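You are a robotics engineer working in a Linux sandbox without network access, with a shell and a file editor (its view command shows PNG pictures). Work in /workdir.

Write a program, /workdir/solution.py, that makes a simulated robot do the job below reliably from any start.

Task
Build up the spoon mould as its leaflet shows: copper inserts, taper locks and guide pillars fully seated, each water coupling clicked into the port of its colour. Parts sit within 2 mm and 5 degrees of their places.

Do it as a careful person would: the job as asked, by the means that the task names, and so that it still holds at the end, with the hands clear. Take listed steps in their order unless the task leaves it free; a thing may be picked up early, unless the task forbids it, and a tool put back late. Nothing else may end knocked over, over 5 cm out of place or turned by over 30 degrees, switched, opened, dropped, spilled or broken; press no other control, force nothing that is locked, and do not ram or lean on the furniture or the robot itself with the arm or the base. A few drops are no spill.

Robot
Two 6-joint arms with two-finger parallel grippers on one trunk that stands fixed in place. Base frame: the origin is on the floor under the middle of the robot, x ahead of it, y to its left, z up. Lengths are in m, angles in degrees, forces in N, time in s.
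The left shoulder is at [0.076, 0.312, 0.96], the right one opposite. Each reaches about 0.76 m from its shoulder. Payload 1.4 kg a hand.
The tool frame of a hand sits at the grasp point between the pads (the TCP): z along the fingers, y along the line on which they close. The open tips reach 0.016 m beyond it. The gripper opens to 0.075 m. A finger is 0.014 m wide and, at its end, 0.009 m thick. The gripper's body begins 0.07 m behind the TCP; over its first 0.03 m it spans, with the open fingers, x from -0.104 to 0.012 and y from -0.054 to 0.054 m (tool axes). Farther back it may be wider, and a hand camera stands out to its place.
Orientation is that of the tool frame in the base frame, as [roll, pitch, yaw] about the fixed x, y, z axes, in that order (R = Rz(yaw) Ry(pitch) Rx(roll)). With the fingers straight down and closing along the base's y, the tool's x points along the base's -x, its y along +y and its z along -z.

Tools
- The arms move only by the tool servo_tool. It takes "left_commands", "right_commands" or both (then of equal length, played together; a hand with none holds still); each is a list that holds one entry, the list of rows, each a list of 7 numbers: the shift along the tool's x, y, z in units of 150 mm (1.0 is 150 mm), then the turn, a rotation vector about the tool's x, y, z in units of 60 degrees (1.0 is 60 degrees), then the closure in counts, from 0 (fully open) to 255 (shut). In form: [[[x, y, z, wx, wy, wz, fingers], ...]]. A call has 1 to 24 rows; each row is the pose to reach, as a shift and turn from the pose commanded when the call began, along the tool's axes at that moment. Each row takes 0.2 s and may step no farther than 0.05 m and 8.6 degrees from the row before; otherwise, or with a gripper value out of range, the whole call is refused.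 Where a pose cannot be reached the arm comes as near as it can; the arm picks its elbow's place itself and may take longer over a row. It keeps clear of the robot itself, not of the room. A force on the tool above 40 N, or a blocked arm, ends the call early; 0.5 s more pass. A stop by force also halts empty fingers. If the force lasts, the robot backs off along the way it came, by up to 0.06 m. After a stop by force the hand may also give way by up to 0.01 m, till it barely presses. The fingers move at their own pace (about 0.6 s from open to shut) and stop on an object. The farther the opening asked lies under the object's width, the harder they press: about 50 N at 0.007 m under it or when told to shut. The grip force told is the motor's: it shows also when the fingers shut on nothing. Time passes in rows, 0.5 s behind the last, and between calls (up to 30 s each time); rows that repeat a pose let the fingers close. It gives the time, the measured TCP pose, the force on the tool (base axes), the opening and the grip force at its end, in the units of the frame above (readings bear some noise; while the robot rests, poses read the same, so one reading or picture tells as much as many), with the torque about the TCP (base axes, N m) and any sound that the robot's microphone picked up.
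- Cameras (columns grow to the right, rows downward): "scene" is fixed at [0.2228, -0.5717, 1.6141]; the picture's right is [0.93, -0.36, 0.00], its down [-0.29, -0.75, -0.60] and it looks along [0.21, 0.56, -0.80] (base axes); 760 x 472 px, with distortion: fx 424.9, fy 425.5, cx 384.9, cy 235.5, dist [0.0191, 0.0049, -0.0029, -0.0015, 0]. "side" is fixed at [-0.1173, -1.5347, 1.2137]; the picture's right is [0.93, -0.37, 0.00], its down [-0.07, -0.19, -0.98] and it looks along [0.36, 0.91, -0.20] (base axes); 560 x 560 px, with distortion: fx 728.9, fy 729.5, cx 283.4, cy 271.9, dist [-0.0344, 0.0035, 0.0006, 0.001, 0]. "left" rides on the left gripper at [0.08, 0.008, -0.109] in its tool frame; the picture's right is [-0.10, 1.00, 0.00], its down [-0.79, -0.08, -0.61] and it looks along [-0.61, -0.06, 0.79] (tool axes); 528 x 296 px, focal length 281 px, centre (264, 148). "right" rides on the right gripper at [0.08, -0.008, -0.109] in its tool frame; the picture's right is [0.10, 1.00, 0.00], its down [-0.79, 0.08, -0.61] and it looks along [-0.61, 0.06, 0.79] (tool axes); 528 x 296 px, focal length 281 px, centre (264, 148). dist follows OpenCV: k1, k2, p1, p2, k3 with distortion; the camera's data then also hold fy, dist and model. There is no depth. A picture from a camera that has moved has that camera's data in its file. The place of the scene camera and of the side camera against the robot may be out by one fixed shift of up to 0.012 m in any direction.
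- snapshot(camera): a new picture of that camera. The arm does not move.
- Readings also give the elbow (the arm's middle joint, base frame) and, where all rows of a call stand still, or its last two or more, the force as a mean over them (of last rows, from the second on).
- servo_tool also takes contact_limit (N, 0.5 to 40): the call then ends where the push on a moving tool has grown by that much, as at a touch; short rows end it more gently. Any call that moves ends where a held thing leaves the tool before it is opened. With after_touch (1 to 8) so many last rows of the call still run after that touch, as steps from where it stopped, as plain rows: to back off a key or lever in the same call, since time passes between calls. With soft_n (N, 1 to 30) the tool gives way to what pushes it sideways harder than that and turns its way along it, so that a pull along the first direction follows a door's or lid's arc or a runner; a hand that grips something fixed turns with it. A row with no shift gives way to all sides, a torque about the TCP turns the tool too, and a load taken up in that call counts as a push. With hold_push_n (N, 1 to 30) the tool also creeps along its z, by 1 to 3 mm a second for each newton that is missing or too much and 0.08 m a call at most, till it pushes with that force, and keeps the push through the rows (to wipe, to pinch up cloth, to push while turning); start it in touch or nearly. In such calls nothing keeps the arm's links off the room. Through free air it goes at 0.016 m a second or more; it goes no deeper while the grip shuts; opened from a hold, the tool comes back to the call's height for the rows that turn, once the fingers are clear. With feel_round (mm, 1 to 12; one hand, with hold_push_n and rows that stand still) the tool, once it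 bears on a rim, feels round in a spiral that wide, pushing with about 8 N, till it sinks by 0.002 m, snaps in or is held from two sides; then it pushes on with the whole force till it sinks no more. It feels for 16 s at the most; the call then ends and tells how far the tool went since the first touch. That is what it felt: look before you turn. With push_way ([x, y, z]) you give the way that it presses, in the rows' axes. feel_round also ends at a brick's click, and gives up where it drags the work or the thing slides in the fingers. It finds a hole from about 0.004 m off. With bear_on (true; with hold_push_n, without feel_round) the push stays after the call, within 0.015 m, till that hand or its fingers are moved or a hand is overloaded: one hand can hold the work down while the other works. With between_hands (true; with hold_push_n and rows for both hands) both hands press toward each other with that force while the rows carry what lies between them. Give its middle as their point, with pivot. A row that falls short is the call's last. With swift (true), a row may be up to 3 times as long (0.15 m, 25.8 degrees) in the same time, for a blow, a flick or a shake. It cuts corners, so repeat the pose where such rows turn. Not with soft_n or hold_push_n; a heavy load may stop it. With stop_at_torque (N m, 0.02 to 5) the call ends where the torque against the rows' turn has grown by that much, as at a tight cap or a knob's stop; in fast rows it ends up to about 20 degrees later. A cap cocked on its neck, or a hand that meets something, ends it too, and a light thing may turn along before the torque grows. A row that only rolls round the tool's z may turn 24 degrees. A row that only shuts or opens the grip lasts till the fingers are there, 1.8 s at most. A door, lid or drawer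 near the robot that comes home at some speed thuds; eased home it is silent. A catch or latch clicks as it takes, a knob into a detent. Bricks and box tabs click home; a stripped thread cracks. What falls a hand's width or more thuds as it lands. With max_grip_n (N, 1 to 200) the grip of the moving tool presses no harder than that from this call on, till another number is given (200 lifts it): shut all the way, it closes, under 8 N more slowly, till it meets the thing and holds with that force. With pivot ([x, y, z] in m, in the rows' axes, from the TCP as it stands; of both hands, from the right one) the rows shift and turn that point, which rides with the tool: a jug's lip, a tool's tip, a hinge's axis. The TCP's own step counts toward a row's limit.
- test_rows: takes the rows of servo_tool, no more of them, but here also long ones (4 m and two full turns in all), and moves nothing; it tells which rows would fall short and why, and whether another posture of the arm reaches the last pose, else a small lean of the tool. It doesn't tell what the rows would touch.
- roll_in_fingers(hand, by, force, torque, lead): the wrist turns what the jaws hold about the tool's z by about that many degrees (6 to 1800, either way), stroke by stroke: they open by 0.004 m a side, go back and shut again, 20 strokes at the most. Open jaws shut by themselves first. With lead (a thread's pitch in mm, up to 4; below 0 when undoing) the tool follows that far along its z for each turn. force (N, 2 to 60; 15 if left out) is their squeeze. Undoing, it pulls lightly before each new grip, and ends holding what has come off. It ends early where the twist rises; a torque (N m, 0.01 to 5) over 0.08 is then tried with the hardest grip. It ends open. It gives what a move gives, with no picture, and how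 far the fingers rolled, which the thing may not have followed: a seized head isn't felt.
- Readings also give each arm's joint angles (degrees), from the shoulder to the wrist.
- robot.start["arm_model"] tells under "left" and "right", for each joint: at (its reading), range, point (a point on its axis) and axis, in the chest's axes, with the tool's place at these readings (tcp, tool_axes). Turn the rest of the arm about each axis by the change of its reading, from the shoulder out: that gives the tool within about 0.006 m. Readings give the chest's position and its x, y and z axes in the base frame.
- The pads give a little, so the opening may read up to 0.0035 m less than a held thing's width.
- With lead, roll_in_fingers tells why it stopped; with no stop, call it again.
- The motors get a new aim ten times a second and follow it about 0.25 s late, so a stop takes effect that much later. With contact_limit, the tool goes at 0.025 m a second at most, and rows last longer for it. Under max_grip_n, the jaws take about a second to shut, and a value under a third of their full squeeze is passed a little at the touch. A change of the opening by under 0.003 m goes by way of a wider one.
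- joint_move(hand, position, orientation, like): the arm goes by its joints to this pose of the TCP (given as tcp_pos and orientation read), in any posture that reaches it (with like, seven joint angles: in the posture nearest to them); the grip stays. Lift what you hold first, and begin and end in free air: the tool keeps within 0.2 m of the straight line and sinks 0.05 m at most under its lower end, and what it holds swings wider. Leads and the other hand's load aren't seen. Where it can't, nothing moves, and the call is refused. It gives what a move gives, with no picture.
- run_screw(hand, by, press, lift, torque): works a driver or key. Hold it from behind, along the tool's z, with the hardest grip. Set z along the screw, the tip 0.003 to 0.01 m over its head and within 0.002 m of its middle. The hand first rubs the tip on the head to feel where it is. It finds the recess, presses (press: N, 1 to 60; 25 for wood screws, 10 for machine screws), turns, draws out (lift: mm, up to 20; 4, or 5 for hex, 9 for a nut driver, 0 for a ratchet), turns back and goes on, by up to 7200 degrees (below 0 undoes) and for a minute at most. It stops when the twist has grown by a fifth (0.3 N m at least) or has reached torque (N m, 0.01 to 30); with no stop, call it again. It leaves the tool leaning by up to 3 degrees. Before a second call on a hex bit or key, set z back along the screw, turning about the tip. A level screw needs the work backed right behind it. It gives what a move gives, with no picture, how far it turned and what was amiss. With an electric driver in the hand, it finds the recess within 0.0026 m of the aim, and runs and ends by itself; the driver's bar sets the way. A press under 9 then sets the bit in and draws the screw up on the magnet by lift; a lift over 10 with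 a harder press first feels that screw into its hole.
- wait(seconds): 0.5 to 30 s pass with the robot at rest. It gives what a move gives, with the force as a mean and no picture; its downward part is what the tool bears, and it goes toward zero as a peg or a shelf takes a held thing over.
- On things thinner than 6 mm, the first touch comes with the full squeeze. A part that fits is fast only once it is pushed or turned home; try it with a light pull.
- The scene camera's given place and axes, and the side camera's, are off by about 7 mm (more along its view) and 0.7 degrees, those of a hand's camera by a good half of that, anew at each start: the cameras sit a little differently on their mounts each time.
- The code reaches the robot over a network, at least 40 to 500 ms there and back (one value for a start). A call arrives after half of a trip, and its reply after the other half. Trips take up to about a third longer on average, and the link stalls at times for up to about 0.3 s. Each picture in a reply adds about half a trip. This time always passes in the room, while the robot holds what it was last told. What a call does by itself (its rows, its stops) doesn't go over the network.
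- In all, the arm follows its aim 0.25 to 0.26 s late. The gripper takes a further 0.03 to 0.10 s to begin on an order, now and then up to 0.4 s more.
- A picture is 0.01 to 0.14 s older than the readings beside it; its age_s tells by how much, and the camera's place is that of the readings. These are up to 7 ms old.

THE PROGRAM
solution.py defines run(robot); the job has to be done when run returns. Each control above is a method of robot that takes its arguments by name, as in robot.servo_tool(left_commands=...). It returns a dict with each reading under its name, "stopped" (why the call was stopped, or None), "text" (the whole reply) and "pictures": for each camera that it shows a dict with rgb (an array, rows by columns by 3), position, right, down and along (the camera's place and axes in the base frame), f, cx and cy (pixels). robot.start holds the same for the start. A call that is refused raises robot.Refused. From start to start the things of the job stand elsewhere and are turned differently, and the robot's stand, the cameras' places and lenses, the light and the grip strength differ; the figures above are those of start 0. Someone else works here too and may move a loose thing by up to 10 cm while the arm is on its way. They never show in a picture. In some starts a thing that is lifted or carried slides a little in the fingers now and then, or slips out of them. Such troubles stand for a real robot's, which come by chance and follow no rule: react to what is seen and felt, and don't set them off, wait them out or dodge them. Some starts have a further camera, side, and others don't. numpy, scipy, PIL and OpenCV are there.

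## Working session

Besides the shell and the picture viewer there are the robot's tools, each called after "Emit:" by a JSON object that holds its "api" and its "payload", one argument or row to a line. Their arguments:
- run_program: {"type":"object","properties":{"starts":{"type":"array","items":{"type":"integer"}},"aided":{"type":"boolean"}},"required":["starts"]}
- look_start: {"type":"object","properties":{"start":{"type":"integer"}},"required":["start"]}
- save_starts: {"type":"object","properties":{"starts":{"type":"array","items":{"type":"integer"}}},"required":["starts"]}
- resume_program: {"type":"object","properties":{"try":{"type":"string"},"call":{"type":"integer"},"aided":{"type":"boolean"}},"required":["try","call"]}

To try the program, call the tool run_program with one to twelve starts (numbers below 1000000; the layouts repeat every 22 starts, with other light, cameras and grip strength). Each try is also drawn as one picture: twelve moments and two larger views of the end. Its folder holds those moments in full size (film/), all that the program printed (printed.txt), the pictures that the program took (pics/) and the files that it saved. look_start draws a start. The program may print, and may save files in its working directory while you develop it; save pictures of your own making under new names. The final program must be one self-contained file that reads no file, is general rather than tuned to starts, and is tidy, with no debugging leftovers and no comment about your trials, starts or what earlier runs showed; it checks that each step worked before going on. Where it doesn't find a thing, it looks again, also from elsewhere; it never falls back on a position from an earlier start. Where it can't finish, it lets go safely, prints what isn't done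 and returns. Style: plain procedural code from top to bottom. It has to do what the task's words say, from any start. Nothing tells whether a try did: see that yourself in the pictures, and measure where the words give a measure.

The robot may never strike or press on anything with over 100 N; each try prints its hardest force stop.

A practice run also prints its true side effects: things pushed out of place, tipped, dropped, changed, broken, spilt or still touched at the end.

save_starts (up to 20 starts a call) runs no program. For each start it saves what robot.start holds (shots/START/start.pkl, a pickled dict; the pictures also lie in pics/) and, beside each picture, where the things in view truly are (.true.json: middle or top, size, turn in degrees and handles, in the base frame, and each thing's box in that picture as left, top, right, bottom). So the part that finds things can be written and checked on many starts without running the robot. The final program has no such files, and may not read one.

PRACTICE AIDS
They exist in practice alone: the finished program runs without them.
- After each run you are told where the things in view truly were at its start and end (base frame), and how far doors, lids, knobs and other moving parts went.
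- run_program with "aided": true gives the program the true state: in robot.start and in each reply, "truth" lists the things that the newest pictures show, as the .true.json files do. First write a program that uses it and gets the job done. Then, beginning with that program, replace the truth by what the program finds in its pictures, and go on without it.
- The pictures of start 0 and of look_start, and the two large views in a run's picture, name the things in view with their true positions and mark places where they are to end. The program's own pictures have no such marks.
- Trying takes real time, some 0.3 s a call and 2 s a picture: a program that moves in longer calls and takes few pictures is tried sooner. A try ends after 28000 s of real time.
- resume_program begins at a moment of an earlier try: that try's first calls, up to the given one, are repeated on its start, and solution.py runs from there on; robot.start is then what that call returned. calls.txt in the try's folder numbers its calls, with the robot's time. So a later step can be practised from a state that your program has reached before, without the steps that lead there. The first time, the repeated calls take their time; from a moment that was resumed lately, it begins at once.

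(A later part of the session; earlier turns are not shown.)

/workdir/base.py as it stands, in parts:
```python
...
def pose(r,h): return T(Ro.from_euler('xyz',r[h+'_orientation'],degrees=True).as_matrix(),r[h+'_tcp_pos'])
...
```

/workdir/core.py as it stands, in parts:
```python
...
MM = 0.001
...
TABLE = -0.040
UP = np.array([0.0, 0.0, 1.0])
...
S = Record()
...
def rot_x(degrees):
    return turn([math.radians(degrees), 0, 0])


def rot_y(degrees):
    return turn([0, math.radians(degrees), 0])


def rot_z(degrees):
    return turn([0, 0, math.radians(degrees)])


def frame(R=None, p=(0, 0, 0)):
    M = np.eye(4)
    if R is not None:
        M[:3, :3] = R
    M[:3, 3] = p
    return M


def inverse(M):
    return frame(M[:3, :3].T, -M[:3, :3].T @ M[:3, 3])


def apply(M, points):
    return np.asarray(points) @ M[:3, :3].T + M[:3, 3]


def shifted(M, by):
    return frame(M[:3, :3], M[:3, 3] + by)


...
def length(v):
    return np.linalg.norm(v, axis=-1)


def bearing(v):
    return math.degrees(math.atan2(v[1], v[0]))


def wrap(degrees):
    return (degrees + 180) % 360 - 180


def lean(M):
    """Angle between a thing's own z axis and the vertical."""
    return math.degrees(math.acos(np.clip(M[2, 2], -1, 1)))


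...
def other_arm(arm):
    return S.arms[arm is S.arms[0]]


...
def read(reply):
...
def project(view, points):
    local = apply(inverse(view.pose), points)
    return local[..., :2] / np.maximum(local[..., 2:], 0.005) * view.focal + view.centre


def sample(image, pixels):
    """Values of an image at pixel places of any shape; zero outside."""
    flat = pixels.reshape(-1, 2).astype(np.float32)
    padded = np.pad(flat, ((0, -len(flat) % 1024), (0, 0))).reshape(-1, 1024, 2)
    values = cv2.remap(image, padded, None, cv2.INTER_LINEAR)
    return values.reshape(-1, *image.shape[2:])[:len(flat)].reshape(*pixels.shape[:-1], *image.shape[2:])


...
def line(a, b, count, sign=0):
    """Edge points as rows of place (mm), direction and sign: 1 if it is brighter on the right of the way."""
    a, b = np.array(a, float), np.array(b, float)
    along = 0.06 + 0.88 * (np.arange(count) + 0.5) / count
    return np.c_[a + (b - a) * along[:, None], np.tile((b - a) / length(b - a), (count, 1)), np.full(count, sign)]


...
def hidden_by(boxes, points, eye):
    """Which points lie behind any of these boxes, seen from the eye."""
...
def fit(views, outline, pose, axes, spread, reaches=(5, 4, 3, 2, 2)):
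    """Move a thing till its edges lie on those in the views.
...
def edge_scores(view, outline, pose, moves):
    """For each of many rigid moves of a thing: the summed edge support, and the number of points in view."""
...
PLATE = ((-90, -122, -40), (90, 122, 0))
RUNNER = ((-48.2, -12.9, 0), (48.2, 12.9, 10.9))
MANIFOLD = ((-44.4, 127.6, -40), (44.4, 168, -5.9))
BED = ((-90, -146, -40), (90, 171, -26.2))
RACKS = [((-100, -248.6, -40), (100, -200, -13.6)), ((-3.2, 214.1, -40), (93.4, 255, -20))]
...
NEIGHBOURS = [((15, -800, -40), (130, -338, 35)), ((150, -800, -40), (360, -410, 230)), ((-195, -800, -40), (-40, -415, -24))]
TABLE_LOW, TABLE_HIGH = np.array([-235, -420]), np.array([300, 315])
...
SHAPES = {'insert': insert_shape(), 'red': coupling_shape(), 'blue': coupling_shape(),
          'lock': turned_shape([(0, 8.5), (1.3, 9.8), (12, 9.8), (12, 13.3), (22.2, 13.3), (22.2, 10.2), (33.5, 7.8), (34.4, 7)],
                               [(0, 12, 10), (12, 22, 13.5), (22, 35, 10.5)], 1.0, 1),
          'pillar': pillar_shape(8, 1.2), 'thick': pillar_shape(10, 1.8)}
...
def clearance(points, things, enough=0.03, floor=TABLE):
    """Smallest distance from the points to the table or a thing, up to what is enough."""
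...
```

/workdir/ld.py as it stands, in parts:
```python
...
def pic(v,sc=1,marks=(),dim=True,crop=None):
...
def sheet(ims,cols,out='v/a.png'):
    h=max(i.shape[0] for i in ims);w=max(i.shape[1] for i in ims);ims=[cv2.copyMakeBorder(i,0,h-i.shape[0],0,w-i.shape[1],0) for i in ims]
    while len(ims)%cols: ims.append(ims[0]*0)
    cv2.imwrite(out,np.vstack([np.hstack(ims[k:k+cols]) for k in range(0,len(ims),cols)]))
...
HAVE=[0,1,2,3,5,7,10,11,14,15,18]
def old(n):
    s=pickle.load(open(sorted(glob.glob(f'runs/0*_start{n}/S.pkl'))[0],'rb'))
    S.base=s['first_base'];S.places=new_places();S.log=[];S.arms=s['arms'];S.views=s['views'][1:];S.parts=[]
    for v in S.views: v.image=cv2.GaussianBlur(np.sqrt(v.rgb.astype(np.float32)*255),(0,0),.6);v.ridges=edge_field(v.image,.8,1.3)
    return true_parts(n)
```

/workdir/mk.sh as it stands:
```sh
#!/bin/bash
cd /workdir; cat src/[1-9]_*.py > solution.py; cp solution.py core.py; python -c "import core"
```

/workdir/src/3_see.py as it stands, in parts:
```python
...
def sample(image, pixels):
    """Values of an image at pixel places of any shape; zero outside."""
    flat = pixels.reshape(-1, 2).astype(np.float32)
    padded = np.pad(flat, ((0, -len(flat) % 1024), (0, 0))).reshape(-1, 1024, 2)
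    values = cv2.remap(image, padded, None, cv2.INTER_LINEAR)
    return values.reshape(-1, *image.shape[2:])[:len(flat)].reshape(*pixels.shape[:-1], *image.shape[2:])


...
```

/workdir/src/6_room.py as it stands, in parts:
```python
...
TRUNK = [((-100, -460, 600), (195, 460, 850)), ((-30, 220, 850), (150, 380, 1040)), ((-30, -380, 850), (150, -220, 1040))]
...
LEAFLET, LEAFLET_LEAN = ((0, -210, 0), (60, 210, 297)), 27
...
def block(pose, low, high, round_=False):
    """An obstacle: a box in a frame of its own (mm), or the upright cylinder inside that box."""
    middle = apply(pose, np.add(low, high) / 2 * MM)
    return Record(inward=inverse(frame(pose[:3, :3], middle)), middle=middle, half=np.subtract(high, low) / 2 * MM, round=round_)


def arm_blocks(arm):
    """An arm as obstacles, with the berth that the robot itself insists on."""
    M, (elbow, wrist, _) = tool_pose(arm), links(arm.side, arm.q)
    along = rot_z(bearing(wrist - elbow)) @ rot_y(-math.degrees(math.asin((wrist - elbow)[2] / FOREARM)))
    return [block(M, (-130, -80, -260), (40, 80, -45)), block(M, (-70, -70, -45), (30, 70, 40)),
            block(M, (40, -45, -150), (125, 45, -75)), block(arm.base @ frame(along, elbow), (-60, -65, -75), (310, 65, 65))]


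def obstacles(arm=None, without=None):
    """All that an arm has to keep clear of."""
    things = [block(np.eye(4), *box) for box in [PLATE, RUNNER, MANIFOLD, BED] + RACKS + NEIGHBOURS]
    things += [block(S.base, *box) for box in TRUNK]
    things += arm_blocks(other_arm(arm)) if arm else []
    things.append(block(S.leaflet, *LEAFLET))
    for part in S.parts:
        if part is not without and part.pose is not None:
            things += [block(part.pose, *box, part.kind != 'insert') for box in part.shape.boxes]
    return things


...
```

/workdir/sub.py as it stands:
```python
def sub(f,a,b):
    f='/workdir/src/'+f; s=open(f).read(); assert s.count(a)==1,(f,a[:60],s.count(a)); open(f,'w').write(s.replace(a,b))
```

```bash
cd /workdir; git init -q 2>/dev/null; printf 'runs\nshots\nv\npics\nstart0\n__pycache__\n*.pkl\n' > .gitignore; git add -A >/dev/null 2>&1; git -c user.name=a -c user.email=a@b commit -qm wip; 
mv src/7_plan.py src/8_plan.py; mv src/8_work.py src/8_work_old.txt
python - <<'E'
from sub import sub
sub('6_room.py','''def obstacles(arm=None, without=None):
    """All that an arm has to keep clear of."""
    things = [block(np.eye(4), *box) for box in [PLATE, RUNNER, MANIFOLD, BED] + RACKS + NEIGHBOURS]
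    things += [block(S.base, *box) for box in TRUNK]
    things += arm_blocks(other_arm(arm)) if arm else []
    things.append(block(S.leaflet, *LEAFLET))
    for part in S.parts:
        if part is not without and part.pose is not None:
            things += [block(part.pose, *box, part.kind != 'insert') for box in part.shape.boxes]
    return things
''','''def part_blocks(part):
    return [block(part.pose, *box, part.kind != 'insert') for box in part.shape.boxes]


def scenery(without=None):
    """The things on the table."""
    things = [block(np.eye(4), *box) for box in [PLATE, RUNNER, MANIFOLD, BED] + RACKS + NEIGHBOURS]
    things += [] if S.leaflet is None else [block(S.leaflet, *LEAFLET)]
    return things + [body for part in S.parts if part is not without and part.pose is not None for body in part_blocks(part)]


def obstacles(arm=None, without=None):
    """All that an arm has to keep clear of."""
    return scenery(without) + [block(S.base, *box) for box in TRUNK] + (arm_blocks(other_arm(arm)) if arm else [])


def hidden(things, points, eye):
    """Which points lie behind any of these things, seen from the eye."""
    middle, behind = points.mean(0), np.zeros(len(points), bool)
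    size, way = length(points - middle).max(), eye - middle
    for thing in things:
        nearest = middle + way * np.clip((thing.middle - middle) @ way / (way @ way), 0, 1)
        if length(thing.middle - nearest) < length(thing.half) + size:
            behind |= hidden_by([(MM - thing.half, thing.half - MM)], apply(thing.inward, points), apply(thing.inward, eye))
    return behind
''')
E
cat > src/7_find.py <<'E'
# ---------------------------------------------------------------- finding things on the table

UNSEEN, OTHER, GREEN, STEEL, COPPER, DARK, RED, BLUE = range(8)
COUNTS = {'insert': 4, 'lock': 2, 'red': 1, 'blue': 1, 'pillar': 3, 'thick': 1}
# For each kind: its colour, and points inside it (mm) that show in that colour from all sides.
COLOURS = {'insert': (COPPER, [(x, y, 13) for x in (-21, 0, 19) for y in (-10, 10)]),
           'lock': (DARK, [(0, 0, 7), (0, 0, 17), (0, 0, 26)]),
           'red': (RED, [(0, 0, 20), (0, 0, 24)]), 'blue': (BLUE, [(0, 0, 20), (0, 0, 24)]),
           'pillar': (STEEL, [(0, 0, 34), (0, 0, 50), (0, 0, 66)]), 'thick': (STEEL, [(0, 0, 34), (0, 0, 50), (0, 0, 66)])}


def tints(view):
    """Redness, blueness and brightness of each pixel, as logarithms."""
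    c = np.log(cv2.GaussianBlur(view.rgb.astype(np.float32), (0, 0), 0.7) + 6)
    return np.dstack([c[..., 0] - c[..., 1], c[..., 2] - c[..., 1], c[..., 1]])


def table_grid(step, height=0.0):
    x, y = np.meshgrid(*(np.arange(a * MM, b * MM, step) for a, b in zip(TABLE_LOW, TABLE_HIGH)), indexing='ij')
    return np.c_[x.ravel(), y.ravel(), np.full(x.size, TABLE + height)]


def in_sight(view, points, things):
    seen = (sample(view.free, project(view, points)) > 0) & (apply(inverse(view.pose), points)[:, 2] > 0.04)
    if seen.any():
        seen[seen] = ~hidden(things, points[seen], view.pose[:3, 3])
    return seen


def table_colour(views):
    """The table's tints in these views of one camera."""
    points, things = table_grid(0.01), scenery()
    points = points[points[:, 0] < 0.1]
    return np.median(np.vstack([sample(tints(view), project(view, points[in_sight(view, points, things)])) for view in views]), 0)


def label(view):
    """Sort a view's pixels by their colour against the table's."""
    red, blue, light = np.moveaxis(tints(view) - view.arm.table, 2, 0)
    view.labels = np.select([red > 0.85, (red < -0.45) & (blue > 0.3), (light < -1.05) & (np.abs(red) < 0.4) & (blue < 0.45),
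                             (red > 0.24) & (blue < 0.04), (np.abs(red) > 0.3) | (np.abs(blue) > 0.3), red + blue > 0.09],
                            [RED, BLUE, DARK, COPPER, OTHER, STEEL], GREEN)


def colours_at(views, points, things):
    """The colour that each view shows at each point."""
    found = np.zeros((len(views), len(points)), int)
    for row, view in zip(found, views):
        seen = in_sight(view, points, things)
        columns, rows = project(view, points[seen]).round().astype(int).T
        row[seen] = view.labels[rows, columns]
    return found


def find_leaflet(views):
    """The leaflet's pose, from where the green of the table ends at its edges."""
    rims = [((0, y, 0), (0, 0, 5)) for y in range(-200, 201, 25)]
    rims += [((0, 210 * way, z), (0, -5 * way, 0)) for way in (1, -1) for z in range(8, 70, 12)]
    places, inward = np.array(rims).transpose(1, 0, 2) * MM
    things = [block(np.eye(4), *box) for box in [PLATE] + RACKS + NEIGHBOURS]
    middle = np.array([0.0, 0.15, 0.0])
    for limits, steps in (((10, 0.06, 0.16), (2.5, 0.006, 0.008)), ((2.1, 0.008, 0.016), (0.7, 0.002, 0.002))):
        grid = middle + np.stack(np.meshgrid(*map(span, limits, steps)), -1).reshape(-1, 3)
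        poses = np.array([frame(rot_z(yaw) @ rot_y(LEAFLET_LEAN), (x, y, TABLE)) for yaw, x, y in grid])
        inner, outer = (colours_at(views, (poses[:, None, :3, 3] + (places + way * inward) @ poses[:, :3, :3].transpose(0, 2, 1)
                                           ).reshape(-1, 3), things) for way in (1, -1))
        score = ((inner == STEEL) & (outer == GREEN)).reshape(len(views), len(grid), -1).sum((0, 2))
        middle = grid[score.argmax()]
    S.log.append(('leaflet', middle, score.max())) #DEV
    return poses[score.argmax()]


def rests(kind, fallen):
    """The poses in which a part can rest with the middle of its coloured points above the origin."""
    if kind == 'insert':
        turns = [rot_x(90), rot_x(-90), rot_x(180), rot_y(90), rot_y(-90)] if fallen else [np.eye(3)]
    else:
        turns = [rot_y(tilt) for tilt in {'red': (62, 90, 118), 'blue': (62, 90, 118)}.get(kind, (94,))] if fallen else [np.eye(3)]
    poses = []
    for R in turns:
        middle, low = R @ np.mean(COLOURS[kind][1], 0) * MM, (SHAPES[kind].points @ R.T)[:, 2].min()
        yaws = range(0, 360, 15) if fallen or kind == 'insert' else [0]
        poses += [frame(rot_z(yaw)) @ frame(R, -np.r_[middle[:2], low]) for yaw in yaws]
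    return poses


def open_outline(shape, pose, things):
    """A part's outline without the edges that other things hide when it is near this pose."""
    def outline(eye):
        edges = shape.outline(eye)
        return edges[~hidden(things, apply(pose, edges[:, :3] * MM), apply(pose, eye * MM))]
    return outline


def colour_share(views, kind, poses, things):
    """For each pose of a part, how well the views agree with its colour."""
    colour, probes = COLOURS[kind]
    points = poses[:, None, :3, 3] + np.array(probes) * MM @ poses[:, :3, :3].transpose(0, 2, 1)
    found = colours_at(views, points.reshape(-1, 3), things).reshape(len(views), len(poses), -1)
    return ((found == colour).sum((0, 2)) / ((found != UNSEEN).sum((0, 2)) + 0.5 * len(probes)))


def nearest_views(views, point, things, count):
    seeing = [view for view in views if in_sight(view, point[None], things)[0]]
    return sorted(seeing, key=lambda view: length(view.pose[:3, 3] - point))[:count]


def floor_under(points):
    """Height of what a part would rest on at these places."""
    heights = np.full(len(points), TABLE)
    for low, high in [BED, PLATE, MANIFOLD] + RACKS:
        heights[((points[:, :2] > np.array(low[:2]) * MM) & (points[:, :2] < np.array(high[:2]) * MM)).all(1)] = high[2] * MM
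    return heights


def guesses(views, kind, fallen, things, cells):
    """Likely poses of a part of this kind over these cells, the best first."""
    shape, postures, colour = SHAPES[kind], rests(kind, fallen), COLOURS[kind][0]
    rises = np.array([apply(pose, np.mean(COLOURS[kind][1], 0) * MM)[2] for pose in postures])
    found = colours_at(views, cells + UP * rises.mean(), things)
    cells = cells[(found == colour).sum(0) / ((found != UNSEEN).sum(0) + 0.5) > 0.5]
    tiles, best = np.floor(cells[:, :2] / 0.04), []
    for tile in np.unique(tiles, axis=0):
        spots = cells[(tiles == tile).all(1)]
        near = nearest_views(views, spots.mean(0) + UP * rises.mean(), things, 6)
        poses = np.array([[shifted(posture, spot) for spot in spots] for posture in postures])
        shares = colour_share(views, kind, poses.reshape(-1, 4, 4), things).reshape(poses.shape[:2])
        for row, share in zip(poses, shares):
            good = share > max(0.5, 0.8 * shares.max())
            if near and good.any():
                middle = row[good][good.sum() // 2]
                outline = open_outline(shape, middle, things)
                support, count = sum(np.array(edge_scores(view, outline, middle, row[good] @ inverse(middle))) for view in near)
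                score = support / (count + 30) * share[good]
                best.append((score.max(), row[good][score.argmax()]))
    return sorted(best, key=lambda pair: -pair[0])


def fit_part(views, kind, pose, things, loose=False):
    """Fit a resting part to the views; loose if it may lean on something."""
    middle = apply(pose, np.mean(COLOURS[kind][1], 0) * MM)
    near = nearest_views(views, middle, things, 8)
    if not near:
        return Record(kind=kind, pose=pose, share=0.0, count=0, merit=0.0)
    tip, rise = (8, 0.003) if loose else (0.1, 0.0005)
    found = fit(near, open_outline(SHAPES[kind], pose, things), pose, frame(p=middle), [tip, tip, 8, 0.004, 0.004, rise], (4, 3, 2, 2))
    found.kind, found.colour = kind, colour_share(views, kind, found.pose[None], things)[0]
    found.merit = found.share * found.count / (found.count + 20) * min(1, found.colour / 0.6)
    return found


def variants(kind, pose):
    """Other readings of the same edges: the other way round, or the other size of pillar."""
    centre = frame(p=UP * {'red': 0.023, 'blue': 0.023}.get(kind, SHAPES[kind].height / 2))
    turns = [rot_z(180), rot_x(180), rot_y(180)] if kind == 'insert' else [rot_x(180)]
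    poses = [pose] + [pose @ centre @ frame(R) @ inverse(centre) for R in turns]
    poses = [other for other in poses if lean(pose) > 20 or lean(other) < 20]
    return [(name, other) for name in (('pillar', 'thick') if kind == 'pillar' else (kind,)) for other in poses]


def find_parts(views, kind, fallen, count, cells):
    """Up to so many parts of a kind that no known part accounts for."""
    things, found = scenery(), []
    candidates = guesses(views, kind, fallen, things, cells)
    while candidates and len(found) < count + 2 and candidates[0][0] > 0.1:
        spot = apply(candidates[0][1], np.mean(COLOURS[kind][1], 0) * MM)
        apart = [length(apply(pose, np.mean(COLOURS[kind][1], 0) * MM) - spot) > 0.018 for _, pose in candidates]
        rivals = [pose for (_, pose), far in zip(candidates, apart) if not far][:3]
        rough = max((fit_part(views, kind, pose, things, fallen) for pose in rivals), key=lambda one: one.merit)
        fits = [fit_part(views, name, pose, things, fallen) for name, pose in variants(kind, rough.pose)]
        found.append(max(fits, key=lambda one: one.merit))
        found[-1].fits, found[-1].score = fits, candidates[0][0] #DEV
        candidates = [one for one, far in zip(candidates, apart) if far]
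    return sorted(found, key=lambda one: -one.merit)


E
cat > t21.py <<'E'
from ld import *
for n in map(int,sys.argv[1:]) if len(sys.argv)>1 else HAVE:
    T=old(n);S.leaflet=None;t=time.time()
    for arm in S.arms: arm.table=table_colour([v for v in S.views if v.arm.name==arm.name])
    for v in S.views: v.arm=[a for a in S.arms if a.name==v.arm.name][0];label(v)
    S.leaflet=find_leaflet(S.views);print('==',n,S.log[-1],round(time.time()-t,1))
    cells=table_grid(.003);cells=cells[floor_under(cells)==TABLE]
    for kind,c in (('insert',4),('lock',2),('red',1),('blue',1),('pillar',4)):
      for fallen in (0,1):
        if fallen and not any(p.tilt and p.kind==kind for p in T): continue
        t=time.time();F=find_parts(S.views,kind,fallen,c,cells);print(kind,fallen,round(time.time()-t,1),end=': ')
        for f in F:
            cen=lambda p,k:apply(p,UP*SHAPES[k].height/2)[:2]
            p=min(T,key=lambda p:length(cen(p.pose,p.kind)-cen(f.pose,f.kind)));e=length(cen(p.pose,p.kind)-cen(f.pose,f.kind))/MM
            ok=p.kind==f.kind and e<8
            print(('' if ok else 'X'+f.kind[0])+f'[{f.score:.2f} {f.merit:.2f} c{f.colour:.1f} '+'/'.join(f'{x.merit*100:.0f}' for x in f.fits if len(f.fits)>1)+f' e{e:.0f}'+(f' y{wrap(bearing(f.pose[:3,0])-bearing(p.pose[:3,0])):.0f}' if kind=='insert' else '')+(f' l{lean(f.pose):.0f} b{bearing(f.pose[:3,2]):.0f}' if fallen else '')+']',end=' ')
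        print()
E
./mk.sh; python t21.py 7 0
```

```text
== 7 ('leaflet', array([ 0.  ,  0.16, -0.  ]), np.int64(215)) 8.0
insert 0 4.9: [0.47 0.90 c0.8 90/82 e0 y-0] [0.48 0.88 c0.9 88/79 e0 y0] [0.51 0.88 c0.8 88/77 e0 y0] [0.41 0.81 c0.8 81/67 e1 y0] Xi[0.12 0.44 c0.6 44/32 e17 y90] Xi[0.12 0.35 c0.6 31/35 e18 y0] 
lock 0 0.9: [0.39 0.89 c0.6  e0] [0.42 0.71 c0.7  e2] 
red 0 0.9: [0.37 0.81 c0.8  e1] 
blue 0 0.4: 
blue 1 3.2: [0.19 0.58 c0.8 58/57 e4 l122 b-62] 
pillar 0 5.0: [0.18 0.85 c0.9 85/50 e0] Xt[0.18 0.55 c0.5 47/55 e102] Xp[0.22 0.33 c0.9 33/31 e73] bash: git: command not found
Traceback (most recent call last):
  File "/workdir/t21.py", line 16, in <module>
    print(('' if ok else 'X'+f.kind[0])+f'[{f.score:.2f} {f.merit:.2f} c{f.colour:.1f} '+'/'.join(f'{x.merit*100:.0f}' for x in f.fits if len(f.fits)>1)+f' e{e:.0f}'+(f' y{wrap(bearing(f.pose[:3,0])-bearing(p.pose[:3,0])):.0f}' if kind=='insert' else '')+(f' l{lean(f.pose):.0f} b{bearing(f.pose[:3,2]):.0f}' if fallen else '')+']',end=' ')
                                                                         ^^^^^^^^
AttributeError: 'types.SimpleNamespace' object has no attribute 'colour'
```

```bash
cd /workdir; python - <<'E'
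from sub import sub
sub('7_find.py',"share=0.0, count=0, merit=0.0)","share=0.0, count=0, merit=0.0, colour=0.0)")
E
./mk.sh
cat > t22.py <<'E'
from ld import *
n=int(sys.argv[1]);T=old(n);S.leaflet=None
for arm in S.arms: arm.table=table_colour([v for v in S.views if v.arm.name==arm.name])
for v in S.views: v.arm=[a for a in S.arms if a.name==v.arm.name][0];label(v)
S.leaflet=find_leaflet(S.views)
pal=np.array([[0,0,0],[255,0,255],[0,120,0],[200,200,200],[255,150,50],[40,40,40],[255,0,0],[0,0,255]],np.uint8)
ims=[]
for v in S.views:
    w=Record(**vars(v));w.rgb=(pal[v.labels]*.6+v.rgb*.4).astype(np.uint8)
    L=apply(S.leaflet,np.vstack([line((0,-210,0),(0,210,0),40),line((0,-210,0),(0,-210,297),30),line((0,210,0),(0,210,297),30)])[:,:3]*MM)
    ims.append(pic(w,1,[(project(v,L),(0,255,255))]))
sheet(ims[:6]+ims[7:13],3)
cells=table_grid(.003);cells=cells[floor_under(cells)==TABLE]
for s,p in guesses(S.views,'pillar',0,scenery(),cells)[:25]: print(round(s,2),p[:2,3]*1000,round(min(length(p[:2,3]-t.pose[:2,3]) for t in T if t.kind in('pillar','thick'))*1000))
for t in T:
    if t.kind in('pillar','thick'): print(t.pose[:3,3],colour_share(S.views,'pillar',t.pose[None],scenery()))
E
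python t22.py 7
```

```text
0.28 [ 182. -201.] 77
0.23 [ 182. -189.] 88
0.22 [182. 201.] 221
0.18 [176. -66.] 95
0.18 [101.  -6.] 2
0.17 [182. -87.] 114
0.16 [218. 207.] 241
0.13 [281. 207.] 277
0.13 [176. 111.] 137
0.12 [-157.  261.] 300
0.12 [179. -39.] 83
0.12 [ 215. -270.] 2
0.11 [251. 207.] 259
0.11 [170. 198.] 214
0.09 [179. 126.] 151
0.07 [-157. -207.] 5
0.06 [ 281. -210.] 88
0.06 [158. -51.] 72
0.06 [158. 201.] 213
0.05 [-151.  288.] 326
0.05 [ 269. -210.] 79
0.05 [119.   0.] 17
0.04 [ 161. -411.] 152
0.04 [-178. -384.] 174
0.04 [-226.  249.] 301
[-0.16 -0.21 -0.04] [0.32]
[-0.14 -0.04 -0.07] [0.49]
[ 0.1  -0.01 -0.04] [0.92]
[ 0.22 -0.27 -0.04] [0.83]
```

View /workdir/v/a.png

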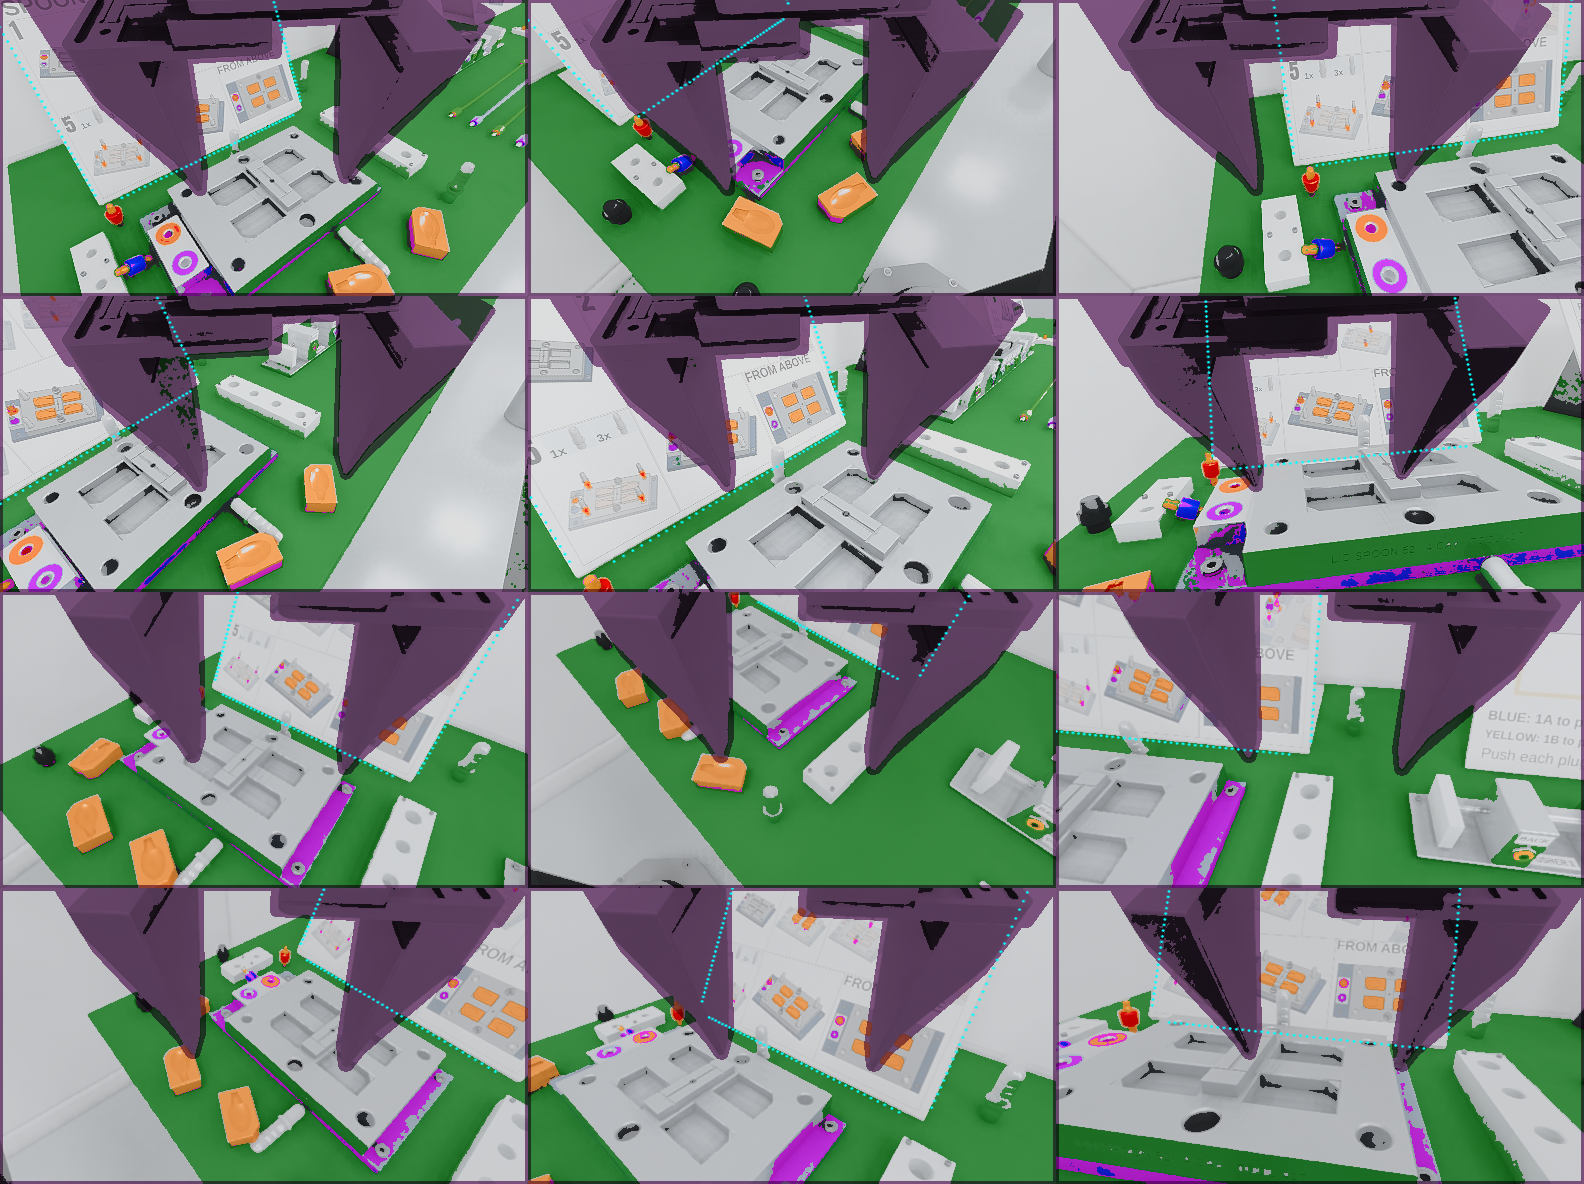

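```bash
cd /workdir; python - <<'E'
from sub import sub
f='7_find.py'
sub(f,"(((10, 0.06, 0.16), (2.5, 0.006, 0.008)), ((2.1, 0.008, 0.016), (0.7, 0.002, 0.002)))","(((9, 0.056, 0.16), (3, 0.008, 0.01)), ((2, 0.006, 0.015), (1, 0.002, 0.003)))")
sub(f,"""           'pillar': (STEEL, [(0, 0, 34), (0, 0, 50), (0, 0, 66)]), 'thick': (STEEL, [(0, 0, 34), (0, 0, 50), (0, 0, 66)])}""",
"""           'pillar': (STEEL, [(0, 0, 28), (0, 0, 66), (0, 0, 72)]), 'thick': (STEEL, [(0, 0, 28), (0, 0, 66), (0, 0, 72)])}""")
sub(f,"""    rises = np.array([apply(pose, np.mean(COLOURS[kind][1], 0) * MM)[2] for pose in postures])
    found = colours_at(views, cells + UP * rises.mean(), things)
    cells = cells[(found == colour).sum(0) / ((found != UNSEEN).sum(0) + 0.5) > 0.5]
""","""    rises = np.array([apply(pose, heart(kind))[2] for pose in postures])
    found = colours_at(views, cells + UP * rises.mean(), things)
    cells = cells[(found == colour).sum(0) / ((found != UNSEEN).sum(0) + 0.5) > 0.4]
""")
sub(f,"good = share > max(0.5, 0.8 * shares.max())","good = share > max(0.35, 0.7 * shares.max())")
sub(f,"score = support / (count + 30) * share[good]","score = support / (count + 30)")
sub(f,'''def rests(kind, fallen):
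    """The poses in which a part can rest with the middle of its coloured points above the origin."""''','''def heart(kind):
    """The point of a part that shows its colour most surely."""
    return {'insert': 13, 'lock': 17, 'red': 22, 'blue': 22}.get(kind, 70) * MM * UP


def rests(kind, fallen):
    """The poses in which a part can rest with its heart above the origin."""''')
s=open('src/'+f).read().replace("np.mean(COLOURS[kind][1], 0) * MM","heart(kind)");open('src/'+f,'w').write(s)
sub(f,"while candidates and len(found) < count + 2 and candidates[0][0] > 0.1:","while candidates and len(found) < count + 8 and candidates[0][0] > 0.05:")
sub(f,"min(1, found.colour / 0.6)","min(1, found.colour / 0.5)")
sub(f,'''def guesses(''','''def open_cells():
    """Places on the table where a loose part may be."""
    cells = table_grid(0.003)
    sheet = apply(inverse(S.leaflet), cells)
    return cells[(floor_under(cells) == TABLE) & ((sheet[:, 0] < 0) | (np.abs(sheet[:, 1]) > 0.212))]


def guesses(''')
E
sed -i 's/cells=table_grid(.003);cells=cells\[floor_under(cells)==TABLE\]/cells=open_cells()/; s/for f in F:/for f in F[:c+1]:/' t21.py
./mk.sh; python t21.py 2>&1 | grep -v -e '^lock.*e[0-2]\] \[.*e[0-2]\] $' | cut -c1-260
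```

```text
== 0 ('leaflet', array([-2.  ,  0.14, -0.1 ]), np.int64(165)) 3.3
insert 0 10.5: [0.62 0.94 c0.9 94/78 e0 y0] [0.61 0.87 c0.9 87/79 e1 y0] [0.64 0.86 c0.8 86/72 e0 y-1] [0.51 0.83 c0.9 83/80 e1 y1] Xi[0.15 0.51 c0.8 51/43 e15 y90] 
lock 0 0.9: [0.57 0.90 c0.8  e0] [0.61 0.83 c0.7  e0] Xl[0.08 0.31 c0.7  e14] 
red 0 0.9: [0.37 0.68 c0.9  e0] 
blue 0 0.6: [0.16 0.76 c0.5  e0] 
Traceback (most recent call last):
  File "/workdir/t21.py", line 11, in <module>
    t=time.time();F=find_parts(S.views,kind,fallen,c,cells);print(kind,fallen,round(time.time()-t,1),end=': ')
                    ~~~~~~~~~~^^^^^^^^^^^^^^^^^^^^^^^^^^^^^
  File "/workdir/core.py", line 1071, in find_parts
    candidates = guesses(views, kind, fallen, things, cells)
  File "/workdir/core.py", line 1040, in guesses
    support, count = sum(np.array(edge_scores(view, outline, middle, row[good] @ inverse(middle))) for view in near)
                     ~~~^^^^^^^^^^^^^^^^^^^^^^^^^^^^^^^^^^^^^^^^^^^^^^^^^^^^^^^^^^^^^^^^^^^^^^^^^^^^^^^^^^^^^^^^^^^^
  File "/workdir/core.py", line 1040, in <genexpr>
    support, count = sum(np.array(edge_scores(view, outline, middle, row[good] @ inverse(middle))) for view in near)
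                                  ~~~~~~~~~~~^^^^^^^^^^^^^^^^^^^^^^^^^^^^^^^^^^^^^^^^^^^^^^^^^^^^
  File "/workdir/core.py", line 479, in edge_scores
    shown = sample(view.free, pixels)
  File "/workdir/core.py", line 349, in sample
    values = cv2.remap(image, padded, None, cv2.INTER_LINEAR)
cv2.error: OpenCV(4.12.0) /io/opencv/modules/imgproc/src/imgwarp.cpp:1703: error: (-215:Assertion failed) !_map1.empty() in function 'remap'
```

```bash
cd /workdir; python - <<'E'
from sub import sub
sub('3_see.py',"((0, -len(flat) % 1024), (0, 0))","((0, 1024 - len(flat) % 1024), (0, 0))")
s=open('src/7_find.py').read();i=s.index('def find_parts')
s=s[:i]+'''def find_parts(views, kind, fallen, count, cells):
    """Up to so many parts of a kind that no known part accounts for, the surest first."""
    things, found = scenery(), []
    candidates = [pose for score, pose in guesses(views, kind, fallen, things, cells) if score > 0.04]
    for _ in range(count + 10):
        bodies = [body for one in S.parts + found if one.pose is not None for body in part_blocks(one)]
        candidates = [pose for pose in candidates if clearance(apply(pose, SHAPES[kind].points), bodies, floor=-1) > -0.003]
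        if not candidates or sum(one.merit > SURE for one in found) >= count:
            break
        close = [length(apply(pose, heart(kind)) - apply(candidates[0], heart(kind))) < 0.012 for pose in candidates]
        rivals = [pose for pose, near in zip(candidates, close) if near][:4]
        candidates = [pose for pose, near in zip(candidates, close) if not near]
        rough = max((fit_part(views, kind, pose, things, fallen) for pose in rivals), key=lambda one: one.merit)
        if rough.merit > 0.3:
            fits = [fit_part(views, name, pose, things, fallen) for name, pose in variants(kind, rough.pose)]
            fits.sort(key=lambda one: -one.merit)
            fits[0].fits = fits #DEV
            found += fits[:fits[0].merit > 0.4]
    return sorted(found, key=lambda one: -one.merit)


'''
s=s.replace("COUNTS = {","SURE = 0.62\nCOUNTS = {").replace("found.kind, found.colour = kind, colour","found.kind, found.shape = kind, SHAPES[kind]\n    found.colour = colour").replace("found += fits[:fits[0].merit > 0.4]","found += fits[:1] if fits[0].merit > 0.4 else []")
open('src/7_find.py','w').write(s)
E
sed -i 's/{f.score:.2f} //; s/F\[:c+1\]/F[:c+2]/' t21.py
./mk.sh; python t21.py 2>&1 | cut -c1-260
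```

```text
== 0 ('leaflet', array([-2.  ,  0.14, -0.1 ]), np.int64(165)) 3.1
insert 0 8.2: [0.94 c0.9 94/78 e0 y0] [0.87 c0.9 87/79 e1 y0] [0.86 c0.8 86/72 e0 y-1] [0.83 c0.9 83/80 e1 y1] 
lock 0 0.6: [0.90 c0.8  e0] [0.83 c0.7  e0] 
red 0 0.8: [0.68 c0.9  e0] 
blue 0 0.6: [0.76 c0.5  e0] 
pillar 0 5.7: [0.84 c0.8 84/48 e1] [0.79 c0.6 79/51 e1] [0.72 c0.8 72/43 e1] [0.68 c0.6 68/37 e1] Xt[0.41 c0.4 41/30 e155] 
== 1 ('leaflet', array([0.  , 0.16, 0.  ]), np.int64(181)) 2.8
insert 0 6.6: [0.88 c0.8 88/74 e0 y-0] [0.84 c0.8 84/74 e1 y0] [0.83 c0.8 83/81 e1 y-0] [0.82 c0.9 82/72 e1 y-0] 
lock 0 1.0: [0.79 c0.8  e1] [0.56 c0.5  e1] 
red 0 0.4: [0.48 c0.4  e1] 
blue 0 0.5: [0.63 c0.4  e1] 
pillar 0 5.8: [0.81 c0.9 81/54 e0] [0.80 c0.9 80/50 e0] [0.76 c0.7 76/54 e1] [0.74 c0.9 74/49 e1] 
== 2 ('leaflet', array([-1.  ,  0.16,  0.  ]), np.int64(193)) 2.7
insert 0 7.3: [0.87 c0.9 87/70 e1 y0] [0.87 c0.8 87/77 e0 y-0] [0.87 c0.8 87/73 e1 y-0] [0.79 c0.9 79/75 e0 y0] 
lock 0 0.8: [0.76 c0.9  e1] [0.71 c0.9  e1] 
red 0 0.6: [0.58 c0.8  e0] 
blue 0 0.6: [0.63 c0.6  e1] 
pillar 0 5.3: [0.78 c1.0 78/47 e0] [0.77 c1.0 77/46 e0] [0.71 c0.6 71/49 e1] [0.66 c0.5 66/36 e1] 
== 3 ('leaflet', array([-1.  ,  0.16, -0.01]), np.int64(215)) 3.0
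insert 0 6.9: [0.89 c0.9 89/80 e1 y0] [0.87 c0.9 87/73 e1 y0] [0.85 c0.8 85/77 e1 y0] [0.84 c0.8 84/70 e1 y-0] 
lock 0 0.8: [0.82 c0.7  e4] [0.76 c0.7  e1] 
red 0 0.8: [0.60 c0.9  e3] 
blue 0 0.8: [0.79 c0.7  e1] 
pillar 0 6.2: [0.83 c1.0 83/54 e0] [0.77 c0.9 77/54 e0] [0.75 c0.8 75/54 e1] [0.72 c0.8 72/47 e1] 
== 5 ('leaflet', array([0.  , 0.16, 0.  ]), np.int64(160)) 3.5
insert 0 7.9: [0.89 c0.9 89/80 e1 y0] [0.88 c0.8 88/69 e1 y-0] [0.87 c0.9 87/71 e0 y0] [0.78 c0.9 78/71 e2 y-4] 
lock 0 0.6: [0.80 c0.8  e0] [0.76 c0.7  e1] 
red 0 0.7: [0.64 c0.8  e1] 
blue 0 0.5: 
pillar 0 6.3: [0.81 c0.9 81/46 e0] [0.79 c0.8 79/50 e1] [0.77 c0.8 77/48 e1] [0.70 c0.8 70/42 e1] 
== 7 ('leaflet', array([0.  , 0.16, 0.  ]), np.int64(215)) 3.1
insert 0 7.7: [0.90 c0.8 90/82 e0 y-0] [0.88 c0.9 88/79 e0 y0] [0.88 c0.8 88/77 e0 y0] [0.81 c0.8 81/67 e1 y0] 
lock 0 1.2: [0.89 c0.6  e0] [0.71 c0.7  e2] 
red 0 0.7: [0.81 c0.8  e1] 
blue 0 0.4: 
blue 1 4.7: [0.78 c0.5 78/52 e1 l60 b104] 
pillar 0 10.1: [0.85 c0.9 85/50 e0] [0.76 c0.7 76/56 e1] [0.72 c0.6 72/43 e1] 
pillar 1 28.7: [0.78 c0.9 78/67/58/48 e0 l94 b178] Xp[0.69 c0.9 69/0/0/0 e104 l76 b-117] Xp[0.63 c0.6 63/61/56/42 e11 l86 b-2] Xt[0.49 c0.9 49/48/0/0 e90 l83 b106] Xt[0.46 c0.8 46/46/0/0 e73 l77 b118] 
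== 10 ('leaflet', array([0.  , 0.16, 0.  ]), np.int64(189)) 4.0
insert 0 8.7: [0.92 c0.8 92/84 e1 y0] [0.91 c0.9 91/85 e2 y-0] [0.89 c0.9 89/77 e1 y-0] [0.75 c0.9 75/68 e2 y1] 
lock 0 0.7: [0.79 c0.5  e0] [0.78 c0.8  e0] 
red 0 0.5: [0.63 c0.7  e3] 
blue 0 1.1: [0.68 c0.4  e1] 
pillar 0 6.0: [0.75 c0.8 75/52 e1] [0.71 c0.9 71/37 e1] [0.68 c0.5 68/41 e1] [0.64 c0.9 64/38 e1] 
== 11 ('leaflet', array([-2.  ,  0.14,  0.02]), np.int64(149)) 3.7
insert 0 7.6: [0.90 c0.8 90/73 e0 y-0] [0.88 c0.9 88/83 e0 y0] [0.88 c0.8 88/80 e1 y0] [0.83 c0.8 83/72 e0 y1] 
lock 0 1.0: [0.91 c0.7  e1] [0.89 c0.7  e0] 
red 0 0.6: [0.74 c0.6  e1] 
blue 0 0.7: [0.41 c0.6  e3] 
blue 1 3.5: [0.81 c0.7 81/72 e1 l92 b21] 
pillar 0 7.6: [0.86 c1.0 86/59 e0] [0.83 c0.9 83/48 e1] [0.81 c0.9 81/52 e0] [0.77 c0.8 77/48 e0] 
== 14 ('leaflet', array([ 4.  ,  0.12, -0.02]), np.int64(113)) 4.6
insert 0 9.6: [0.92 c0.9 92/80 e1 y0] [0.90 c0.9 90/83 e1 y0] [0.85 c0.9 85/75 e1 y-0] [0.85 c0.8 85/78 e2 y1] 
lock 0 1.1: [0.89 c0.9  e1] [0.73 c0.6  e1] 
red 0 0.7: [0.69 c0.9  e1] 
blue 0 0.6: [0.94 c0.9  e2] 
pillar 0 8.0: [0.78 c0.9 78/44 e0] [0.75 c0.9 75/51 e1] [0.74 c0.9 74/51 e1] [0.64 c0.7 64/45 e2] 
== 15 ('leaflet', array([1.  , 0.16, 0.  ]), np.int64(171)) 3.7
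insert 0 13.1: [0.87 c0.9 87/81 e2 y0] [0.86 c0.9 86/78 e2 y-0] [0.84 c0.9 84/76 e2 y-0] [0.82 c0.9 82/66 e2 y0] 
lock 0 1.6: [0.77 c0.6  e2] [0.69 c0.8  e4] 
red 0 1.1: [0.62 c0.9  e1] 
blue 0 1.3: [0.77 c0.8  e1] 
pillar 0 8.7: [0.83 c1.0 83/49 e2] [0.82 c1.0 82/51 e0] [0.82 c0.9 82/63 e1] [0.81 c0.9 81/40 e1] 
== 18 ('leaflet', array([0.  , 0.14, 0.  ]), np.int64(178)) 3.1
insert 0 7.5: [0.91 c0.9 91/84 e1 y-0] [0.86 c0.9 86/80 e1 y0] [0.85 c0.8 85/82 e1 y0] [0.85 c0.9 85/68 e1 y0] 
lock 0 0.8: [0.87 c0.7  e1] [0.81 c0.6  e1] 
red 0 0.6: [0.72 c0.9  e1] 
blue 0 0.5: [0.42 c0.4  e5] 
pillar 0 5.6: [0.84 c0.8 84/48 e0] [0.79 c0.9 79/58 e0] [0.69 c0.7 69/53 e1] [0.65 c0.7 65/41 e1] 
```

```bash
cd /workdir; cat runs/015_start0/printed.txt | cut -c1-170 | head -90; cat t14.py | head -30
```

```text
insert left (30, 17.5, -90, -90) 1.8270618416627458
   refit 0.87 91 [ 0.71 -0.02 -0.5 ]
   at grip [-0.05  0.43  0.67  2.7  -0.15 -0.26]
   shut 0.0616 49.8
   hover pos [-2.44  0.69 21.53] rot [-0.02  0.34 -0.15] F [1.3, -1.9, -1.6] w 0.0616 
   placed [True, True] [ 0.12  0.32 -0.09 -2.42  0.41 -3.17]
   held 0.79 68 [-0.2 -0.6 -0.2  0.4  0.   0.7]
   held 0.81 132 [ 0.4 -0.6  0.1  0.4  0.1  0.5]
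   seen pos [-3.41  0.57 16.81] rot [-0.27 -0.13 -0.61] F [1.3, -1.9, -1.6] w 0.0616 
   low pos [-1.12  0.41 15.21] rot [-0.26 -0.24  0.09] F [-14.2, 6.7, -4.0] w 0.0616 
   settle [-1.39 -0.02] 6.71
   settle [-0.05 -0.1 ] 0.44
   settled pos [ 3.69 -1.34 13.51] rot [-0.56 -1.12  0.14] F [1.2, -1.1, -5.3] w 0.0616 
   down pos [-1.11  0.87 -3.53] rot [0.13 0.51 0.2 ] F [-4.3, 0.9, -0.9] w 0.0616 
   in pos [ 0.95  0.24 -4.05] rot [ 0.03 -0.01 -0.04] F [8.6, -4.5, -2.8] w 0.0616 
   relax pos [ 0.67  0.27 -4.42] rot [0.01 0.04 0.04] F [1.5, -1.3, 0.4] w 0.0616 
   final 0.9032258 [  0.27  -0.15 -13.13]
lock left (15, 12, -165, -105) 1.3749999999999996
   refit 0.99 69 [-0.14 -0.8   0.24]
   at grip [ 0.22 -0.16 -0.74  2.1  -2.19  3.08]
   shut 0.0259 49.5
   hover pos [-1.15 -0.65 11.29] rot [ 0.36 -0.02 -0.18] F [-0.9, 0.3, 1.7] w 0.0259 
   placed [True, True] [ 0.23  0.14 -0.01 -0.67  1.31 -1.23]
   held 0.94 49 [-0.4  0.6  0.1 -1.   0.2  0.7]
   held 0.9 78 [-0.4  0.6  0.1 -1.1  0.2  0.9]
   seen pos [-0.32  0.33  8.64] rot [ 1.08  0.46 -0.2 ] F [-0.9, 0.3, 1.7] w 0.0259 
   low pos [-1.71 -0.89  0.66] rot [0.24 0.61 0.17] F [11.0, -5.9, -2.8] w 0.0259 
   settle [-0.28  0.49] 2.09
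   settle [-0.85 -0.02] 3.98
   settle [ 0.23 -0.01] 1.07
   settle [ 0.04 -0.02] 0.18
   settled pos [ 0.18 -0.03  0.02] rot [0.51 0.1  0.21] F [-2.5, 1.8, -1.5] w 0.0259 
   down pos [-0.7   0.44 -2.09] rot [0.63 0.34 0.3 ] F [-7.2, 5.1, 1.2] w 0.0259 
   in pos [ 0.41 -0.2  -7.49] rot [ 0.31 -0.18 -0.14] F [5.9, -4.2, 7.1] w 0.0259 
   push5 pos [-0.14 -0.08 -8.73] rot [ 0.35 -0.01 -0.28] F [1.3, -1.7, 10.0] w 0.0259 
   push12 pos [ -0.99  -0.09 -10.6 ] rot [ 0.34  0.25 -0.27] F [3.0, -3.4, 15.5] w 0.0259 
   relax pos [-0.27 -0.35 -8.7 ] rot [ 0.27  0.03 -0.21] F [-0.3, -0.5, 3.6] w 0.0259 
   final 0.8826918 [  0.15   0.04 -12.75]
blue left (25, 17, 120, -165) 1.2517996747241273
   refit 0.73 91 [ 0.71 -0.54  0.42]
   at grip [ 0.16  0.08  0.4  -0.27 -0.87  1.42]
   shut 0.0183 49.9
   hover pos [-2.61  0.89 11.22] rot [0.32 0.62 0.09] F [0.3, 0.0, 2.3] w 0.0183 
   placed [True, True] [ 0.17  0.15  0.16 -0.86  0.46 -0.85]
   held 0.79 56 [-0.2 -4.5  0.1  2.7 -0.1 -1. ]
   held 0.77 88 [-0.2 -2.4  0.1  1.3 -0.1  1.3]
   seen pos [-3.94  1.32  8.38] rot [-1.89  0.07  0.15] F [0.3, 0.0, 2.3] w 0.0183 
   low pos [-0.53  1.63  7.88] rot [-0.03  0.23  0.18] F [-10.7, 2.5, -0.2] w 0.0183 
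   settle [-0.84 -0.45] 4.34
   settle [0.15 0.05] 0.76
   settle [-0.09  0.05] 0.45
   settled pos [ 3.06 -0.76  9.34] rot [-0.64 -0.44  0.09] F [-0.8, 0.5, -2.2] w 0.0183 
   down pos [-1.23 -0.04 -2.03] rot [-0.45  0.9   0.14] F [-9.1, 0.5, 0.9] w 0.0183 
   in pos [-0.24 -1.17 -8.49] rot [-0.58  0.39  0.  ] F [4.6, -0.4, 6.5] w 0.0183 
   push4 pos [ -0.66  -1.08 -10.68] rot [-0.58  0.39 -0.  ] F [4.8, 0.3, 9.4] w 0.0183 
   SAID 162.5 heard: snap
   push8 pos [ -1.18  -1.09 -16.03] rot [-0.55  0.21 -0.03] F [2.2, 0.4, 10.8] w 0.0183 
   push12 pos [ -1.53  -1.03 -17.03] rot [-0.54  0.32  0.01] F [3.1, -0.3, 15.8] w 0.0183 
   push16 pos [ -2.3   -1.19 -18.71] rot [-0.49  0.52 -0.04] F [1.0, 0.6, 18.5] w 0.0183 
   push20 pos [ -2.58  -1.32 -19.33] rot [-0.48  0.59 -0.07] F [-0.2, 0.3, 22.6] w 0.0183 
   push25 pos [ -5.51  -1.44 -22.18] rot [-0.39  1.08 -0.15] F [-0.7, 0.7, 26.2] w 0.0183 
   relax pos [ -2.16  -2.09 -15.91] rot [-0.53  0.26 -0.14] F [-4.4, 1.4, 1.7] w 0.0183 
   final 0.84126985 [  0.22  -0.11 -15.05]
pillar right (45, 40, -30, 105) 1.1910070680119662
   refit 0.9 111 [ 2.22 -1.25 -0.57]
   at grip [ 0.08  0.19 -0.42  0.37  0.09 -0.61]
   shut 0.0149 50.1
   hover pos [-1.31 -5.32 11.92] rot [-0.3   0.29 -0.19] F [2.6, 1.1, 1.2] w 0.0149 
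   placed [True, True] [-0.18  0.28 -0.2  -0.52 -1.88 -2.06]
   held 0.88 78 [-0.3  1.1  0.3 -1.2  0.1  0.9]
   held 0.85 146 [-0.1  0.1  0.1 -0.1  0.2 -1.6]
   seen pos [-2.04 -6.67 11.19] rot [-0.18  0.35 -0.32] F [2.6, 1.1, 1.2] w 0.0149 
   low pos [ 5.99 -2.46 15.96] rot [ 0.52 -1.04 -0.48] F [-9.0, -4.8, 0.6] w 0.0149 
   settle [ 0.04 -1.35] 4.9
   settle [ 0.26 -0.23] 1.57
   settle [0.63 0.19] 3.3
   settle [-0.01  0.15] 0.55
   settled pos [ 3.86  2.54 16.07] rot [ 1.39 -0.56  0.73] F [-1.7, -0.6, -1.7] w 0.0149 
   down pos [-0.89  0.13 -1.75] rot [0.73 0.99 0.61] F [-7.1, -3.1, 1.5] w 0.0149 
   in pos [ 1.66 -0.64 -3.63] rot [ 0.15 -0.08 -0.02] F [0.7, 1.1, 12.2] w 0.0149 
   push5 pos [ -0.41  -1.23 -27.25] rot [-0.1   0.06 -0.04] F [-0.4, 0.3, 5.8] w 0.0149 
   push12 pos [ -1.54  -1.83 -30.91] rot [-0.26  0.38 -0.02] F [-1.6, 0.8, 12.7] w 0.0149 
   relax pos [ -0.64  -1.34 -28.02] rot [-0.1   0.13 -0.09] F [-3.9, -2.5, 0.0] w 0.0149 
   final 0.8789152 [  0.12  -0.   -25.78]
from ld import *
ims=[]
for n in(7,11):
    T=old(n)
    for p in T:
        if p.tilt:
            c=apply(p.pose,[0,0,.011 if p.kind=='blue' else .01]);o=sorted([v for v in S.views if sample(v.free,project(v,c)[None])[0]],key=lambda v:length(v.pose[:3,3]-c))
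            ims+=[text(pic(v,5,dim=False,crop=(project(v,c),300,300)),n) for v in o[:5]]
load('015')
for v in S.views:
    if hasattr(v,'marks') and v.arm.name=='left': ims.append(pic(v,2.5,dim=False,crop=(np.mean(v.marks,0),300,300)))
for v in S.views[:1]:
    P=S.parts[3];M=true_parts(0)[3].pose
sheet(ims[:25],5)
```

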